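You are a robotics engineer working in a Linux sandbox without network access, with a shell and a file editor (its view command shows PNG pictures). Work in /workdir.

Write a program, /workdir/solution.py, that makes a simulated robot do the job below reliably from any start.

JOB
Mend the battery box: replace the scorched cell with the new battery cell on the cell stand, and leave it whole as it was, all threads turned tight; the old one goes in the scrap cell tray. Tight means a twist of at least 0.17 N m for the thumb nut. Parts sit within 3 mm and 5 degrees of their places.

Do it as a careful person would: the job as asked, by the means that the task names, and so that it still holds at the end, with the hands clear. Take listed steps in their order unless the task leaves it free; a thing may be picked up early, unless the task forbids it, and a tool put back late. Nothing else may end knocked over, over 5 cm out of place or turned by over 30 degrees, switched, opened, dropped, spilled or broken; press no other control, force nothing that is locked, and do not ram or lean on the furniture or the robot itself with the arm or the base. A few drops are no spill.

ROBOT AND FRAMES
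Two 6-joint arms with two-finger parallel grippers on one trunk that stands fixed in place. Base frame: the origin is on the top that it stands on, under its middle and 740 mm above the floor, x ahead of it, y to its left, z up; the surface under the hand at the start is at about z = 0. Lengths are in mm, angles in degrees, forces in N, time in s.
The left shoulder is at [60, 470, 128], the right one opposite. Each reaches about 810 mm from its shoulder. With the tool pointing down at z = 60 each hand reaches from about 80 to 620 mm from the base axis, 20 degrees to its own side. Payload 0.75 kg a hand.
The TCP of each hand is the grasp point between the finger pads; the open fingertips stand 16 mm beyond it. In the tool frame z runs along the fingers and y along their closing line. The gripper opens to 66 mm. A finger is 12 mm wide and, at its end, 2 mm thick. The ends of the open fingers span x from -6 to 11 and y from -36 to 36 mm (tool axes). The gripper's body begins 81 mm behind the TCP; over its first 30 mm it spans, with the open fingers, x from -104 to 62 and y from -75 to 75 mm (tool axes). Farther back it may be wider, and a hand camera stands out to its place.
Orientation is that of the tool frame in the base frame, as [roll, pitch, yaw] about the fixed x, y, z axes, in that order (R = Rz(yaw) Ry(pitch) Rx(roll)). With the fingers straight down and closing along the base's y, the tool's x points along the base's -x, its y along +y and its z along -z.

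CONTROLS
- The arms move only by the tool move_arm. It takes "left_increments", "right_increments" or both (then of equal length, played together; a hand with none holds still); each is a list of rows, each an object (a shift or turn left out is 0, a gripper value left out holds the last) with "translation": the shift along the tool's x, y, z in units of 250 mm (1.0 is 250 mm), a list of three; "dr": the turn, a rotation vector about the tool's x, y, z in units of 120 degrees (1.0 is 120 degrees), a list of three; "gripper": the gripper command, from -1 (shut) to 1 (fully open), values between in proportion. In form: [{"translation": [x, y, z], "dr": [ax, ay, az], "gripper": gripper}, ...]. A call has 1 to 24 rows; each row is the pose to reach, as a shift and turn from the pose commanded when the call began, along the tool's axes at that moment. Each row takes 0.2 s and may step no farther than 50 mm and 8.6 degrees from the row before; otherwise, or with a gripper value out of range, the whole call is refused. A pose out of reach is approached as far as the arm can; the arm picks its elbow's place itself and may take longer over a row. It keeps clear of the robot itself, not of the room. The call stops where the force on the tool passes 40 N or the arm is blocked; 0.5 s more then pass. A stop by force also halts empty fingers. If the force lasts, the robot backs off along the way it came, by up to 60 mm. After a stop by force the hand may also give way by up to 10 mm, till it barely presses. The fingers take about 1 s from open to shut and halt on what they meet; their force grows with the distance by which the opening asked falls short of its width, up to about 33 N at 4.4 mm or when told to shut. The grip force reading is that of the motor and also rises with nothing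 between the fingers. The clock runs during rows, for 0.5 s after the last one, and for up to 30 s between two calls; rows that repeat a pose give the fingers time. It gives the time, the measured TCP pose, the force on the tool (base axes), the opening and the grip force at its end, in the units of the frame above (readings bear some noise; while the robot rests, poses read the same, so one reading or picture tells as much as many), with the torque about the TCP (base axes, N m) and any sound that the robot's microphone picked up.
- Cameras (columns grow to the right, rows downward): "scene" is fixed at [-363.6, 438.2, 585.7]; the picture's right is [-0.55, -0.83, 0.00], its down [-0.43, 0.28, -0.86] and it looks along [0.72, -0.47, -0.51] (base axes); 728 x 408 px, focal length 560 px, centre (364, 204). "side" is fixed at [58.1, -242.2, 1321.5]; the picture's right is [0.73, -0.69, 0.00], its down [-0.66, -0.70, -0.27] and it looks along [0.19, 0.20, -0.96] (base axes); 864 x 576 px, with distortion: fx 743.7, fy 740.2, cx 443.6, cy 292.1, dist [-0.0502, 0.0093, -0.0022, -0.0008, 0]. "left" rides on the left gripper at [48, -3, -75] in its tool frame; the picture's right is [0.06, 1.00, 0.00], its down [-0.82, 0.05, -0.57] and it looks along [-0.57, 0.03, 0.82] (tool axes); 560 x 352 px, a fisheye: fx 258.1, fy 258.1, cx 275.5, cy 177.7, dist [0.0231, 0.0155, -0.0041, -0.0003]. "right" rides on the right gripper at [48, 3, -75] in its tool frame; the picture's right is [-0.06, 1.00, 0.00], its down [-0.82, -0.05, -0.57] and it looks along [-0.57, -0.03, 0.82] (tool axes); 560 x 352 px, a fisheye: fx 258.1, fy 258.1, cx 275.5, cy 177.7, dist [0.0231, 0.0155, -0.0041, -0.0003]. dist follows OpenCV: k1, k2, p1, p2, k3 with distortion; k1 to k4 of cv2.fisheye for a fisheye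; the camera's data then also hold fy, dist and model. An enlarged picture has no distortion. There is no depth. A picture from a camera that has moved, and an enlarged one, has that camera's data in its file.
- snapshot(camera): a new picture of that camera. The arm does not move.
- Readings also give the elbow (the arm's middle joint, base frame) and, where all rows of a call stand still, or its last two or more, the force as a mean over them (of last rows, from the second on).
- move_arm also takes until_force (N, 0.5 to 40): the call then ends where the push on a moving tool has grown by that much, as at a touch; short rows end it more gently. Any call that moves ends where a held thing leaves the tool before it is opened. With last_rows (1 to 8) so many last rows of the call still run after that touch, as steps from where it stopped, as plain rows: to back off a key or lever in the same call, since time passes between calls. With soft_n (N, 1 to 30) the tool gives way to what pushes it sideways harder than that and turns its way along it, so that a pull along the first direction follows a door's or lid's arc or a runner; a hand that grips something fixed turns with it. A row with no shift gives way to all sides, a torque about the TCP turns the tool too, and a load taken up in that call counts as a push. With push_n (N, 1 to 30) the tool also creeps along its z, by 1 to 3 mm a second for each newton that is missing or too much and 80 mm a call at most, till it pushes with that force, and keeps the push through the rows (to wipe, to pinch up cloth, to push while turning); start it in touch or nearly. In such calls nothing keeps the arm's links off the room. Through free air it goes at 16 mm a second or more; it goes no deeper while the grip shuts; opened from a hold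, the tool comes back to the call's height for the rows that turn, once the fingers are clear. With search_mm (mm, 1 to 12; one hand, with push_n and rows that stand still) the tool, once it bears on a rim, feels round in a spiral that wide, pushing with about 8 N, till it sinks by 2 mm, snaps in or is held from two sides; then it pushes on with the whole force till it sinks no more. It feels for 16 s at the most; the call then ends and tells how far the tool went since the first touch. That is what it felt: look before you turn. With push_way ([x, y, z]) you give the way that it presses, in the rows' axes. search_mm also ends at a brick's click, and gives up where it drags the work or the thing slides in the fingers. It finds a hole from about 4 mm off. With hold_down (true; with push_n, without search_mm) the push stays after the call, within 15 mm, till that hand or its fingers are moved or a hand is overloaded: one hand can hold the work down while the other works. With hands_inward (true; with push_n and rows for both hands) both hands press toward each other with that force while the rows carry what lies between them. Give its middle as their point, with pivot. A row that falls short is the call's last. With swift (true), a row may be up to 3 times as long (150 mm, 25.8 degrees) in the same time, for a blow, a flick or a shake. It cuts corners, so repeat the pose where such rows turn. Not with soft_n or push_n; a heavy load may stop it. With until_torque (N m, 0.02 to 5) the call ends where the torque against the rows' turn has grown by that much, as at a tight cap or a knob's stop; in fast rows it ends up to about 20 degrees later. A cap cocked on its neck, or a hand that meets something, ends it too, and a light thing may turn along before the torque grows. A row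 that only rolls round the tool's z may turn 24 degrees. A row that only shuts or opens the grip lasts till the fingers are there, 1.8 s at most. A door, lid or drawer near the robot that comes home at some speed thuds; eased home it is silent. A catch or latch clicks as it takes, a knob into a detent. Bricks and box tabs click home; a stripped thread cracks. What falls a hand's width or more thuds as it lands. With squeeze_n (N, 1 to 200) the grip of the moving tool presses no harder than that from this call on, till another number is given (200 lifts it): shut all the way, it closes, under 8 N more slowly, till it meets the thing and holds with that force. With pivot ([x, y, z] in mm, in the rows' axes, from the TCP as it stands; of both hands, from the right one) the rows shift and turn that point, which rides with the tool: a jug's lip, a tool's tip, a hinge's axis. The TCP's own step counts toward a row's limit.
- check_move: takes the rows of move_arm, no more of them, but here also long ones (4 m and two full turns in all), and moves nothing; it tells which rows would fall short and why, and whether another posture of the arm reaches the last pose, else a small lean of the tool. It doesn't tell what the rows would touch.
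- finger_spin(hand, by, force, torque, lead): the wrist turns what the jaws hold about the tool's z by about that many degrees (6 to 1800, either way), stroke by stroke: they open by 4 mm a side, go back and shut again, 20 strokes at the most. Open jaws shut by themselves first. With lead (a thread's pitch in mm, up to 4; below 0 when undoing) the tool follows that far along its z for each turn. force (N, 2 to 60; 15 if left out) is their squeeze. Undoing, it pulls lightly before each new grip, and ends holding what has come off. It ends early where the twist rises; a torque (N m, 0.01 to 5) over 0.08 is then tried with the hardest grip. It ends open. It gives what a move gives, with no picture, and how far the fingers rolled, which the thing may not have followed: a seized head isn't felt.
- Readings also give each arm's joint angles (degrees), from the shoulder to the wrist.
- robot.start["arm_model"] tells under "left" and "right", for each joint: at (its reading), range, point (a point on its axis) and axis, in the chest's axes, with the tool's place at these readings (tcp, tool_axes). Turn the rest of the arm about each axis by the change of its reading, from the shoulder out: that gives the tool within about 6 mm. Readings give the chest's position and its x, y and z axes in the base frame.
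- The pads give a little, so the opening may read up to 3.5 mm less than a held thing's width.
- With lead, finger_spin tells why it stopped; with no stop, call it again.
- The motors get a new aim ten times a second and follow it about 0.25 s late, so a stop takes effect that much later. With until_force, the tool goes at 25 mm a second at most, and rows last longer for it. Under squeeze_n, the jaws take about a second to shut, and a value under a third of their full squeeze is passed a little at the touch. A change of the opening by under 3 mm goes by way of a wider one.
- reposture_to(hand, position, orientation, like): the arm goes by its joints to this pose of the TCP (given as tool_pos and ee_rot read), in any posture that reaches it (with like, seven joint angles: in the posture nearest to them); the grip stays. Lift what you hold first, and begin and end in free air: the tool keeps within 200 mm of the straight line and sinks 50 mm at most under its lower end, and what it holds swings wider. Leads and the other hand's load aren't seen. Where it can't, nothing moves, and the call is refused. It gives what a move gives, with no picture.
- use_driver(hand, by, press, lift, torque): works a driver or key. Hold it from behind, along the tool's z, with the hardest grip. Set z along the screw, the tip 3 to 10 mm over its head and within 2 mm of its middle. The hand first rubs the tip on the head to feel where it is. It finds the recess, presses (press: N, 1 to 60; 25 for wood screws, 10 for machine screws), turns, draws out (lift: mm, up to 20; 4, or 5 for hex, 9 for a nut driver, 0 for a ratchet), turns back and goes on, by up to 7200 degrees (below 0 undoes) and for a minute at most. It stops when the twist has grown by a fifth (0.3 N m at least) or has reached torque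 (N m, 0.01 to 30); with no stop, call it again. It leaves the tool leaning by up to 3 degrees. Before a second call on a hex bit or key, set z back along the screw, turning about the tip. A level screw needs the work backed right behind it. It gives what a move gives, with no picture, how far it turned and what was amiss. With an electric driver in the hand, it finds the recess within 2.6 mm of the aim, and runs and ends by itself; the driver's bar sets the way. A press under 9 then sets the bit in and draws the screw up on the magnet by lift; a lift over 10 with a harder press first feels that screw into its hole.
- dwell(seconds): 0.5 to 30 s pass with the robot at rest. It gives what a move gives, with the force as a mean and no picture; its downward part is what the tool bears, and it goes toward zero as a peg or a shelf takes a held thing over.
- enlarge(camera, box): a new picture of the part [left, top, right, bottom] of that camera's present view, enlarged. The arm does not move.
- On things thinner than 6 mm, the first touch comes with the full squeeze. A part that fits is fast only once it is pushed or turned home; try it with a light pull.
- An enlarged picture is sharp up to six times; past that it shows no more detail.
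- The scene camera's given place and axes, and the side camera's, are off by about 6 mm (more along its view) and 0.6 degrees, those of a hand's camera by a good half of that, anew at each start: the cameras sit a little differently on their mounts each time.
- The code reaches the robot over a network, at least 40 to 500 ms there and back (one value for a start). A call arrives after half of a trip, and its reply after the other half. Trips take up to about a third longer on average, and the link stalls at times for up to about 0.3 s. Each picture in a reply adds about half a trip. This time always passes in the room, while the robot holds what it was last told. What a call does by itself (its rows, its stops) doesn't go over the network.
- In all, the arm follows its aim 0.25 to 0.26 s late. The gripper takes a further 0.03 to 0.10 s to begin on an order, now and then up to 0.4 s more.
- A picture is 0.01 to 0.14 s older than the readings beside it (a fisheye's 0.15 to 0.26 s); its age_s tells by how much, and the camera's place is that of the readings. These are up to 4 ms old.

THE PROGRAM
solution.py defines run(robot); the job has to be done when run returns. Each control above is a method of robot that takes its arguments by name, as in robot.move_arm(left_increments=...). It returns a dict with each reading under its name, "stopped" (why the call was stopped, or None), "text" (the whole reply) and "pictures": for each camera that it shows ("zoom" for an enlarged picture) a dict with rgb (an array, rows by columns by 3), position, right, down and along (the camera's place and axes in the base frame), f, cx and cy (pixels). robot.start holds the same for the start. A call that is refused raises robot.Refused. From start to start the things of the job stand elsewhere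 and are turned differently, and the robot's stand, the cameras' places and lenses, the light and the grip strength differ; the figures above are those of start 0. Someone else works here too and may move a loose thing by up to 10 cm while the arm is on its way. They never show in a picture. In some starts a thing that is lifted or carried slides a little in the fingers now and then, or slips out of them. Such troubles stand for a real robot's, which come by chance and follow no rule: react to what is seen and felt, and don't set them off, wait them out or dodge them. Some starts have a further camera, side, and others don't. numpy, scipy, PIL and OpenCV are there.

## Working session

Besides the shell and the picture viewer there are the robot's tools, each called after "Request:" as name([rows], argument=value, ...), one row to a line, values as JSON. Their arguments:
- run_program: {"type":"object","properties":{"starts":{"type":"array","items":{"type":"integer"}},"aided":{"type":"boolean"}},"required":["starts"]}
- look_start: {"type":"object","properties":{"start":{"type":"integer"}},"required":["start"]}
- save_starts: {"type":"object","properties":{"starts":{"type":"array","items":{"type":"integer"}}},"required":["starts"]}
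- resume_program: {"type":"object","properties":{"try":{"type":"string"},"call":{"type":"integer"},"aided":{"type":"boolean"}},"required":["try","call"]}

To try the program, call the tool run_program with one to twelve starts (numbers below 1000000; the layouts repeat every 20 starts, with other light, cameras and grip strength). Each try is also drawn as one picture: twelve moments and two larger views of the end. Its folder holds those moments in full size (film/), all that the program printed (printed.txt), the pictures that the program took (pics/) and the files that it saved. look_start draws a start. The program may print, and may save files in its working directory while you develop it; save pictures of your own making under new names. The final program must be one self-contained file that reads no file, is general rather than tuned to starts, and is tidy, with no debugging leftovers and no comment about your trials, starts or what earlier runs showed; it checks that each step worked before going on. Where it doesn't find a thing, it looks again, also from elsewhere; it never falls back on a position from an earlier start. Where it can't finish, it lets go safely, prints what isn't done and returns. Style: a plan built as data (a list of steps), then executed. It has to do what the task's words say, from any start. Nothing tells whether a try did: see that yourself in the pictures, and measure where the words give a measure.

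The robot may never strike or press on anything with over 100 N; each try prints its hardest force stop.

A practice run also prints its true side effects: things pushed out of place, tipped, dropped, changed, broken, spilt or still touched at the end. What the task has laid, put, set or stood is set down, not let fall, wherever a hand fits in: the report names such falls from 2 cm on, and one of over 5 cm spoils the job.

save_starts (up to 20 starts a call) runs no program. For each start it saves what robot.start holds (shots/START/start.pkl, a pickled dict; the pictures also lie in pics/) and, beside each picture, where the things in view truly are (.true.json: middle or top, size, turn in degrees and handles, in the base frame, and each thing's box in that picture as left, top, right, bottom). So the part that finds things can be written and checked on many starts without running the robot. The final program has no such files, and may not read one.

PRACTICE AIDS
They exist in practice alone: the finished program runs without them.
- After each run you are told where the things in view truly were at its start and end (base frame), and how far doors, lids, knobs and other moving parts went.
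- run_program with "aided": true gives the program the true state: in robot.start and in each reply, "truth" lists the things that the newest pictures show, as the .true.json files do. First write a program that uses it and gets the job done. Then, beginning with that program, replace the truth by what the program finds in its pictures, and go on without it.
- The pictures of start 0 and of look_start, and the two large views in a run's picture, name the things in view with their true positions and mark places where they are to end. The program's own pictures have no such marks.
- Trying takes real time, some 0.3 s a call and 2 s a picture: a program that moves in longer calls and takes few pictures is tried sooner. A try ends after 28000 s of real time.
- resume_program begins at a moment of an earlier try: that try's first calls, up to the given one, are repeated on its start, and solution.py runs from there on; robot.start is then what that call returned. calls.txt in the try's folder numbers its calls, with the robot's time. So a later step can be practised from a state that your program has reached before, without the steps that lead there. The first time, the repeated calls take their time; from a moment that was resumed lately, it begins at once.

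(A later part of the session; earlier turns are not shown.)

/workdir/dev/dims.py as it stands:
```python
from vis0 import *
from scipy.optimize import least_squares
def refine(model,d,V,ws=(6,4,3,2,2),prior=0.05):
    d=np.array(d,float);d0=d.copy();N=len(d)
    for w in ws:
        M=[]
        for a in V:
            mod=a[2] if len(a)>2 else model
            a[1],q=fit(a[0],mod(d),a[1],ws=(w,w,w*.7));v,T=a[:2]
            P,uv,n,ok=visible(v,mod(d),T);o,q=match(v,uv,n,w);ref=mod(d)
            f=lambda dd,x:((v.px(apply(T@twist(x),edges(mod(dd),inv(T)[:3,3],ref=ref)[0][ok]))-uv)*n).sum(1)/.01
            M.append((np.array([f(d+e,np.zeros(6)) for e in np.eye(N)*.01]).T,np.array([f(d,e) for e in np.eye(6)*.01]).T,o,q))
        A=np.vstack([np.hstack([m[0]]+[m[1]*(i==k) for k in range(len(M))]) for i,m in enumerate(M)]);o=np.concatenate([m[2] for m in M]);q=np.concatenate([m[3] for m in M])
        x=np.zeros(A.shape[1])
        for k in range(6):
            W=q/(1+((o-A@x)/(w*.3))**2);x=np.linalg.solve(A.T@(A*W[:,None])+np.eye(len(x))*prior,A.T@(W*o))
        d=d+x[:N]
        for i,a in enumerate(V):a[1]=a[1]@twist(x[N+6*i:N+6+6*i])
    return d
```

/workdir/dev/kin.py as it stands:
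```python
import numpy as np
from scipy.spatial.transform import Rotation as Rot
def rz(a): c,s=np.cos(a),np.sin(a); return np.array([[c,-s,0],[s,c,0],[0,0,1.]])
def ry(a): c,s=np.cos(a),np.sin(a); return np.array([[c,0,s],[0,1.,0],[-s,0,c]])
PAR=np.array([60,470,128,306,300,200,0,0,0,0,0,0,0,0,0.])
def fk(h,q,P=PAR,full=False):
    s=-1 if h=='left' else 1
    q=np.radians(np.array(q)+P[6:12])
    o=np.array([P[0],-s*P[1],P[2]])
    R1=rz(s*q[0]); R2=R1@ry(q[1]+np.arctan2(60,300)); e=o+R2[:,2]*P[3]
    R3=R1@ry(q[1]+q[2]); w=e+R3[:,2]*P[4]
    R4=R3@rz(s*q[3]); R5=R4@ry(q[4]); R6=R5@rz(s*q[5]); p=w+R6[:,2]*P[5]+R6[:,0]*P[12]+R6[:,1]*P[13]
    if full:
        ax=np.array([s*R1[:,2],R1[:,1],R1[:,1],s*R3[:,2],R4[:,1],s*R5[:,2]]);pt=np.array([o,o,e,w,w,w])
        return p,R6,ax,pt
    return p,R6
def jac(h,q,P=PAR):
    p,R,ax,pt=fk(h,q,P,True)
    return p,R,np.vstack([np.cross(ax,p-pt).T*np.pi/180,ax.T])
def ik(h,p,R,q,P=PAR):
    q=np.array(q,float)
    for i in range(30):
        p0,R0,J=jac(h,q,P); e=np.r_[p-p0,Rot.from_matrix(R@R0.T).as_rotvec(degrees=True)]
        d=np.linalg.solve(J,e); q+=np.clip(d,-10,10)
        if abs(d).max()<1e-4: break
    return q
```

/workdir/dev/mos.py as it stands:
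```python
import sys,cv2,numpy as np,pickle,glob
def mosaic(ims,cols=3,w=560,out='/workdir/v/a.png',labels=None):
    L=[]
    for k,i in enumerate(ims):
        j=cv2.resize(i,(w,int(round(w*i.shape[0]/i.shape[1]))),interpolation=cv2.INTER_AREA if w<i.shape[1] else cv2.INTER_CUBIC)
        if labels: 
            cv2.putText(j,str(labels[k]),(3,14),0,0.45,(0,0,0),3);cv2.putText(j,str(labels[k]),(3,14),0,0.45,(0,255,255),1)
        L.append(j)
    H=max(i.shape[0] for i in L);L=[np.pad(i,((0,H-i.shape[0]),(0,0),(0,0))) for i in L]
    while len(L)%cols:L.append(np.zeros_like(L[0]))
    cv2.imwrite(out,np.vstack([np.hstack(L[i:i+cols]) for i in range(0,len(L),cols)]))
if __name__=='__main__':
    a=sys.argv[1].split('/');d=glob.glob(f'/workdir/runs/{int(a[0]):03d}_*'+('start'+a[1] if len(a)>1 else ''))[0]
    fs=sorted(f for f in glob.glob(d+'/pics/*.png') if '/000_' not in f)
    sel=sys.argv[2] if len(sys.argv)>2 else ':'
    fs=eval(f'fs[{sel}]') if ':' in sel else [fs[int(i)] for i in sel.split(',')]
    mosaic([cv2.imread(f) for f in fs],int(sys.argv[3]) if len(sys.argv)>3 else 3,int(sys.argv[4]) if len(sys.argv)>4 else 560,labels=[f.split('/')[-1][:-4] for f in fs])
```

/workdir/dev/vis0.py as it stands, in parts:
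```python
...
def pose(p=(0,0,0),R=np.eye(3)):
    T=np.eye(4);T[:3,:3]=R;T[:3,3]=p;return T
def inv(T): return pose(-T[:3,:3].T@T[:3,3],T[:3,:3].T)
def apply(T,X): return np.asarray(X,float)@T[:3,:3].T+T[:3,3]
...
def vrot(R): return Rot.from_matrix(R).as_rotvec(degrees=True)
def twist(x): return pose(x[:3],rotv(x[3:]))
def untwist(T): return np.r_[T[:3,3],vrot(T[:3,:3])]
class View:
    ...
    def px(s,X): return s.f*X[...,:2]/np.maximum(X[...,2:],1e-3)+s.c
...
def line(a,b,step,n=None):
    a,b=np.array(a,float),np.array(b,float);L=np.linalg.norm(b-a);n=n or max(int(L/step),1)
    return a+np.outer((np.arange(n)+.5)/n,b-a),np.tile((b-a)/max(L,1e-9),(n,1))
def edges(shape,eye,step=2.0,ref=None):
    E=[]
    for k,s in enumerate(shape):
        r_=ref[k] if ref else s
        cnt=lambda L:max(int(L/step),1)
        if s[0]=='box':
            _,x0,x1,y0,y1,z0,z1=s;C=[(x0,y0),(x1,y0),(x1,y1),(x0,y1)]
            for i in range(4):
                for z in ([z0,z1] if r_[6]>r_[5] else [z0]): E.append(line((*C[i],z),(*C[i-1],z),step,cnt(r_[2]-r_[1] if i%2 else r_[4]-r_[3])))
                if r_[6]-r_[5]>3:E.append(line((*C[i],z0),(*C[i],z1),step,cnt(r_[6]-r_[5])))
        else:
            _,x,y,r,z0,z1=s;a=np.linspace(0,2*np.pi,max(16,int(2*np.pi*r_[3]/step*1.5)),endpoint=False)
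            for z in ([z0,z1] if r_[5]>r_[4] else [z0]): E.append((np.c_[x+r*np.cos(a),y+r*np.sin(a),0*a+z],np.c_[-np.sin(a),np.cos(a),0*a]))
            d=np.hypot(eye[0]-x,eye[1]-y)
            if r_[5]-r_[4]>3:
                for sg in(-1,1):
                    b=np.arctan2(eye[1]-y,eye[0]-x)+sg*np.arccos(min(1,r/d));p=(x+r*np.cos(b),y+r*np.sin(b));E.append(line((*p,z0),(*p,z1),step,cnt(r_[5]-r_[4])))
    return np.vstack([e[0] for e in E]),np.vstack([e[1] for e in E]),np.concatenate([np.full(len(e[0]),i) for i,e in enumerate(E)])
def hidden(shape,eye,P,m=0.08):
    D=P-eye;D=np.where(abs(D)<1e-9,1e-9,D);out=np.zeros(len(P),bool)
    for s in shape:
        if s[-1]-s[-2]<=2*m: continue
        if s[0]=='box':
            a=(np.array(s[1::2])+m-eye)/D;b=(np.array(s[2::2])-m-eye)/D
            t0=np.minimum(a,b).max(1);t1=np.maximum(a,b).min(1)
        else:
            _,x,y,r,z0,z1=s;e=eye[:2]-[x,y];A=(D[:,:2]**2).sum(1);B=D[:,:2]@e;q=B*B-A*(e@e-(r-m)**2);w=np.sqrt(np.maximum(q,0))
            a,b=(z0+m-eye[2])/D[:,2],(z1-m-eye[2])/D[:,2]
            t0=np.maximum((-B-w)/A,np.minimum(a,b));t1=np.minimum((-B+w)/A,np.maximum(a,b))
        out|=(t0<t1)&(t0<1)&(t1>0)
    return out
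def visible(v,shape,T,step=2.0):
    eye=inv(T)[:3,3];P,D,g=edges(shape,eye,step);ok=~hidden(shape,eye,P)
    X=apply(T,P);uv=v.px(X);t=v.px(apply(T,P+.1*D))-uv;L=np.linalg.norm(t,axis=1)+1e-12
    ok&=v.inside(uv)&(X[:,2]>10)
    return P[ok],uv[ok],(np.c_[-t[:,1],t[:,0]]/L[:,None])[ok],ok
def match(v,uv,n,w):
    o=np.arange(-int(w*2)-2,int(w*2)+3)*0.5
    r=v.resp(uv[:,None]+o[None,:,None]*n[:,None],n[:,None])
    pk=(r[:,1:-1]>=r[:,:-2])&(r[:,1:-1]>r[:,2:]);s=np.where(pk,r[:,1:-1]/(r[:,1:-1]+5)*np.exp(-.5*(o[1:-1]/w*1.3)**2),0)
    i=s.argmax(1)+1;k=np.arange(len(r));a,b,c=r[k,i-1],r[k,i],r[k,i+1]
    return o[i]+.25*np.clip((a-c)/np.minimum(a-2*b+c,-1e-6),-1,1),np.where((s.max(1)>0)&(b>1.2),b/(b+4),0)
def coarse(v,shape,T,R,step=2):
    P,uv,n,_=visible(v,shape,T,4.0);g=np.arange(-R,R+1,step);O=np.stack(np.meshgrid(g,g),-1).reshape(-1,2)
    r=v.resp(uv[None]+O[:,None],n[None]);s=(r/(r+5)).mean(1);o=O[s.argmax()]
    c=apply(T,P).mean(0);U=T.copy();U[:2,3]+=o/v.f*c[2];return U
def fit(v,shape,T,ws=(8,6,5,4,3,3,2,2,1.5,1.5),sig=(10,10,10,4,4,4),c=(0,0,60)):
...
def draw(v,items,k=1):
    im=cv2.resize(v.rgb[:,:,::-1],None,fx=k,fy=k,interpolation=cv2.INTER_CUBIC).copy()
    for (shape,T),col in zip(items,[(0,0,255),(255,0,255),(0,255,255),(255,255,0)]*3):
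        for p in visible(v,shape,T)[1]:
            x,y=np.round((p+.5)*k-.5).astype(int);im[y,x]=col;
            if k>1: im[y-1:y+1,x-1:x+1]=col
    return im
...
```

```bash
cd /workdir/dev; cat > t8.py <<'E'
from dims import *
from kin import *
import pickle
np.set_printoptions(precision=2,suppress=True,linewidth=190,formatter={'float':lambda x:f'{x:5.2f}'})
C=pickle.load(open('cal.pkl','rb'))
def tcp(h,q): p,R=fk(h,q);return pose(p,R)
def pred(h,q,x,M):
    a=np.radians([q[1]+11.3,q[1]+q[2],q[1]+q[2]+q[4]]);s=np.sin(a)
    dq=x[:6].copy();dq[1]+=x[12]*(s[0]+.6*s[1]+.15*s[2]);dq[2]+=x[13]*(s[1]+.25*s[2]);dq[4]+=x[14]*s[2]
    dq+=x[21:27]*(q-[55,5,90,0,85,-30])/100
    return twist(x[15:21])@tcp(h,q+dq)@M@twist(x[6:12])
for name,sig in dict(off=[3]*6+[3]*3+[.35]*3+[1e-3]*15,sag=[3]*6+[3]*3+[.35]*3+[1]*3+[1e-3]*12,base=[3]*6+[3]*3+[.35]*3+[1]*3+[5]*3+[1]*3+[1e-3]*6,gain=[3]*6+[3]*3+[.35]*3+[1]*3+[1e-3]*6+[2]*6).items():
  print(name);sig=np.array(sig)
  for s in(10,6,1,18):
    for h in('right','left'):
        E=[e for e in C if e['s']==s and e['h']==h and e['q']>.62]
        Q=[np.delete(e['st'][h+'_joint angles'],2) for e in E];Ms=[inv(tcp(h,q))@e['T'] for q,e in zip(Q,E)]
        def rr(x):
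            r=[]
            for q,e,M in zip(Q,E,Ms):
                W=pred(h,q,x,M);D=W@inv(e['W']);c=apply(e['W'],[0,0,150]);r.append(np.r_[apply(D,c)-c,vrot(D[:3,:3])])
            return np.array(r)
        o=least_squares(lambda x:np.r_[(rr(x*sig)/[.6,.6,.6,.2,.2,.2]).ravel(),x],np.zeros(27),loss='soft_l1',f_scale=2)
        print(s,h[0],len(E),rr(o.x*sig).std(0),(o.x*sig)[sig>.01] if name in('sag',) else '')
E
python3 t8.py
```

```text
off
10 r 12 [ 0.71  0.67  0.32  0.12  0.09  0.06] 
10 l 12 [ 0.50  1.05  0.88  0.18  0.13  0.09] 
6 r 12 [ 0.31  1.34  0.69  0.18  0.10  0.07] 
6 l 12 [ 1.17  0.60  0.71  0.07  0.12  0.08] 
1 r 12 [ 0.91  1.41  0.83  0.15  0.11  0.12] 
1 l 11 [ 0.62  1.15  1.58  0.30  0.23  0.15] 
18 r 12 [ 0.21  0.30  0.70  0.10  0.08  0.06] 
18 l 12 [ 0.30  0.50  0.38  0.05  0.07  0.14] 
sag
10 r 12 [ 0.71  0.67  0.26  0.11  0.09  0.06] [ 0.92 -0.63  1.50 -0.71 -2.94  2.85  1.18  1.98 -1.31  0.25 -0.01  0.01  0.13 -0.10 -0.34]
10 l 12 [ 0.56  0.93  0.30  0.13  0.17  0.11] [ 0.21  1.44 -2.24 -1.96  1.95 -2.83  2.71  3.37  4.00 -0.00 -0.04 -0.01 -0.63  0.73  0.23]
6 r 12 [ 0.24  1.33  0.46  0.12  0.13  0.08] [ 0.83  1.25 -1.34 -3.55  1.00 -2.21  1.54 -0.84  3.42  0.13  0.02 -0.05 -0.58  0.85  0.06]
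6 l 12 [ 1.17  0.45  0.53  0.08  0.12  0.09] [ 1.44  1.34 -0.57 -3.36 -1.06 -0.87 -0.76  0.79 -0.48  0.28  0.12  0.13 -0.36 -0.42 -0.11]
1 r 12 [ 0.87  1.32  0.41  0.12  0.12  0.13] [-1.18  0.77 -1.45  0.53  1.74 -3.06 -1.82  1.05  2.09  0.21  0.19  0.11 -0.68  1.27  0.14]
1 l 11 [ 0.57  1.24  0.78  0.31  0.20  0.12] [ 0.48 -3.32  2.77  3.04 -4.17  2.54  0.18 -2.71  2.86  0.22 -0.29 -0.25  0.89 -0.72 -0.11]
18 r 12 [ 0.18  0.34  0.41  0.12  0.08  0.06] [-0.46 -0.99  0.66  2.32 -1.11  3.44  1.59  0.59 -2.52 -0.16  0.12  0.11  0.35  0.20 -0.20]
18 l 12 [ 0.31  0.49  0.33  0.06  0.07  0.14] [-0.19 -0.31 -0.37  0.93 -0.26  1.08  4.90 -2.77  1.68  0.18 -0.55 -0.44 -0.14  0.43 -0.02]
base
10 r 12 [ 0.15  0.58  0.26  0.09  0.05  0.06] 
10 l 12 [ 0.39  0.79  0.28  0.12  0.13  0.08] 
6 r 12 [ 0.18  0.82  0.41  0.13  0.07  0.07] 
6 l 12 [ 0.32  0.42  0.55  0.08  0.08  0.06] 
1 r 12 [ 0.26  0.75  0.36  0.15  0.09  0.13] 
1 l 11 [ 0.60  0.39  0.57  0.08  0.11  0.11] 
18 r 12 [ 0.11  0.23  0.35  0.06  0.06  0.06] 
18 l 12 [ 0.28  0.48  0.34  0.06  0.07  0.14] 
gain
10 r 12 [ 0.46  0.54  0.25  0.09  0.08  0.11] 
10 l 12 [ 0.32  0.62  0.28  0.15  0.16  0.13] 
6 r 12 [ 0.21  0.93  0.55  0.11  0.12  0.10] 
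6 l 12 [ 0.57  0.39  0.56  0.10  0.12  0.12] 
1 r 12 [ 0.45  0.83  0.51  0.14  0.10  0.09] 
1 l 11 [ 0.51  1.06  0.64  0.28  0.19  0.10] 
18 r 12 [ 0.24  0.25  0.34  0.11  0.08  0.05] 
18 l 12 [ 0.27  0.39  0.27  0.05  0.07  0.08] 
```

```bash
cd /workdir/dev; cat > t9.py <<'E'
from dims import *
from kin import *
from mos import mosaic
import pickle
ims=[]
for s,h,ks in((10,'right',(0,2)),(18,'left',(0,2))):
    L=[e for e in pickle.load(open(f'../runs/006_start{s}/log.pkl','rb')) if e['tag']=='fing' and e['cam']==h]
    for k in ks:
        e=L[k];v=View(e['pic']);st=e['state'];p,R=fk(h,np.delete(st[h+'_joint angles'],2));T=inv(v.T)@pose(p,R);w=st[h+'_grip_width']/2
        im=v.rgb[:,:,::-1].astype(float);im=(255*(im/255)**.6).astype(np.uint8).copy()
        for y in(-w,w):
            for x in(-6,0,6):
                for z in(16,8,0,-16): cv2.circle(im,tuple(int(round(a)) for a in v.px(apply(T,[x,y,z]))),2,(0,0,255) if z==16 else (255,0,0),-1)
        ims.append(im);print(w,v.f,v.c)
mosaic(ims,2,640)
E
python3 t9.py
```

```text
33.05 600.3 [280.8 345.1]
10.0 600.3 [280.8 345.1]
32.95 600.3 [280.8 345.1]
10.0 600.3 [280.8 345.1]
```

View /workdir/v/a.png

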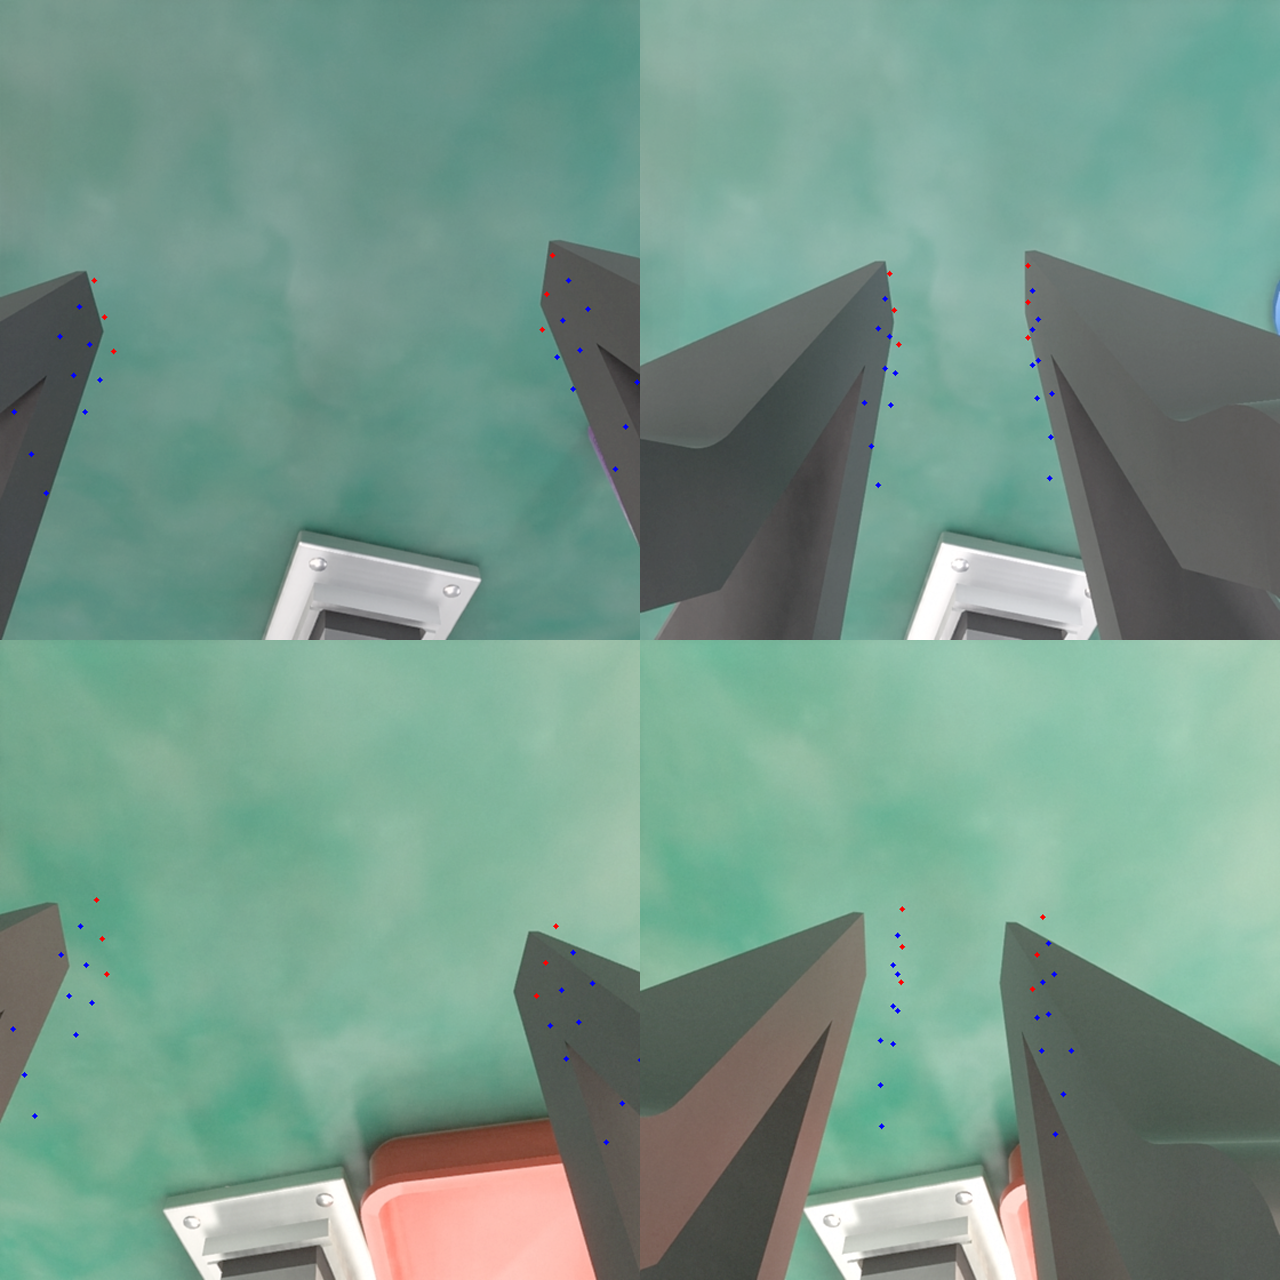

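```bash
cd /workdir/dev; python3 - <<'E'
s=open('vis0.py').read()
s=s.replace("        if s[0]=='box':\n            _,x0","        if s[0]=='line': E.append(line(s[1],s[2],step/2,2*cnt(np.linalg.norm(np.subtract(r_[1],r_[2])))))\n        elif s[0]=='box':\n            _,x0")
s=s.replace("if s[-1]-s[-2]<=2*m: continue","if s[0]=='line' or s[-1]-s[-2]<=2*m: continue")
open('vis0.py','w').write(s)
E
cat > t10.py <<'E'
from dims import *
from kin import *
from mos import mosaic
import pickle
np.set_printoptions(precision=2,suppress=True,linewidth=190)
def fing(d,w):
    o=[];w=w+d[6]
    for s in(-1,1):
        o+=[('line',(d[0],s*w,16),(d[1],s*w,16)),('line',(d[1],s*w,16),(d[2],s*(w+d[5]),-20)),('line',(d[0],s*(w+d[7]),16),(d[3],s*(w+d[4]),-4))]
    return o
d=np.array([6,-4,-10,10,12,0,0,1.5]);G=[]
for s in(10,6,1,18):
  L=pickle.load(open(f'../runs/006_start{s}/log.pkl','rb'))
  for h in('right','left'):
    Ms=[untwist(inv(pose(*fk(h,np.delete(e['state'][h+'_joint angles'],2))))@View(e['pic']).T) for e in L if e['cam']==h];M=twist(np.mean(Ms,0))
    E=[(View(e['pic']),e['state'][h+'_grip_width']/2) for e in L if e['tag']=='fing' and e['cam']==h][:3]
    T=coarse(E[1][0],fing(d,E[1][1]),inv(M),50);T,q=fit(E[1][0],fing(d,E[1][1]),T,ws=(16,12,10,8,6),sig=(5,5,5,.01,.01,.01),c=(0,0,0))
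    G.append([E,M,untwist(M@T)]);print(np.mean(Ms,0))
N=len(d)
for w in(16,12,8,5,3,2,2):
    Z=[];ref=d.copy()
    for E,M,x in G:
        for v,a in E:
            P,uv,n,ok=visible(v,fing(d,a),inv(M)@twist(x));o,q=match(v,uv,n,w);Z.append((uv+o[:,None]*n,n,q,ok))
    def res(y):
        r=[];k=0
        for i,(E,M,_) in enumerate(G):
            x=y[N+6*i:N+6*i+6];r.append(x/[3,3,3,.3,.3,.3]*w/4*.5)
            for v,a in E:
                uv,n,q,ok=Z[k];k+=1;r.append(((v.px(apply(inv(M)@twist(x),edges(fing(y[:N],a),0,ref=fing(ref,a))[0][ok]))-uv)*n).sum(1)*q)
        r.append(np.mean([y[N+6*i:N+6*i+6] for i in range(len(G))],0)*[3,3,3,30,30,30])
        return np.concatenate(r)
    o=least_squares(res,np.r_[d,np.ravel([g[2] for g in G])],loss='soft_l1',f_scale=w/6,max_nfev=5);y=o.x;d=y[:N];print(d,np.median(abs(o.fun)))
    for i,g in enumerate(G):g[2]=y[N+6*i:N+6*i+6]
print(np.array([g[2] for g in G]))
mosaic([draw(v,[(fing(d,a),inv(M)@twist(x))]) for E,M,x in G[:1] for v,a in E],3,560)
E
time python3 t10.py
```

```text
[ 48.28   2.75 -75.42 -26.97 -28.66  90.19]
[ 48.5   -3.24 -74.44 -28.05 -26.39  83.53]
[ 48.06   2.76 -75.37 -26.95 -28.5   90.25]
[ 48.55  -3.32 -74.51 -28.11 -26.54  83.53]
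[ 47.76   3.03 -75.35 -26.88 -28.55  90.36]
[ 48.16  -3.58 -74.36 -28.07 -26.57  83.68]
[ 48.04   2.85 -75.5  -26.87 -28.51  90.28]
[ 48.43  -3.54 -74.35 -28.14 -26.57  83.55]
[  6.5   -3.67 -15.31  10.05  11.97   2.63  -0.18   1.72] 0.55915908118782
[  6.55  -3.88 -15.86  10.12  11.97   3.58  -0.26   1.73] 0.38070196984912924
[12.3   2.28 -9.95 16.54 11.02  3.62 -0.1   1.79] 0.13431335218619517
[ 12.4    2.42 -10.28  16.43  10.99   3.64  -0.1    1.83] 0.14269048500619183
[ 12.45   2.49 -10.61  16.32  10.97   3.68  -0.11   1.85] 0.13274064463201757
[ 12.39   2.45 -10.55  16.31  11.03   3.67  -0.11   1.89] 0.12734235048257767
[ 10.25   0.31 -12.72  14.15  11.04   3.67  -0.11   1.9 ] 0.12646009887991141
[[-1.98 -0.6  -0.49  0.01 -0.26 -0.51]
 [ 2.94 -3.04  0.05  0.13  0.16  0.28]
 [-1.56 -2.52 -4.37 -0.18  0.04 -0.01]
 [-2.49 -0.84 -0.83  0.33 -0.33 -0.05]
 [-0.72  0.35 -1.4   0.05  0.1   0.47]
 [-2.1  -0.39  0.06  0.01 -0.33 -0.23]
 [-2.17 -1.9   1.94 -0.02  0.28 -0.07]
 [-3.83 -4.81 -2.79 -0.46 -0.09 -0.03]]
real	0m8.995s
user	0m10.102s
sys	0m0.522s
```

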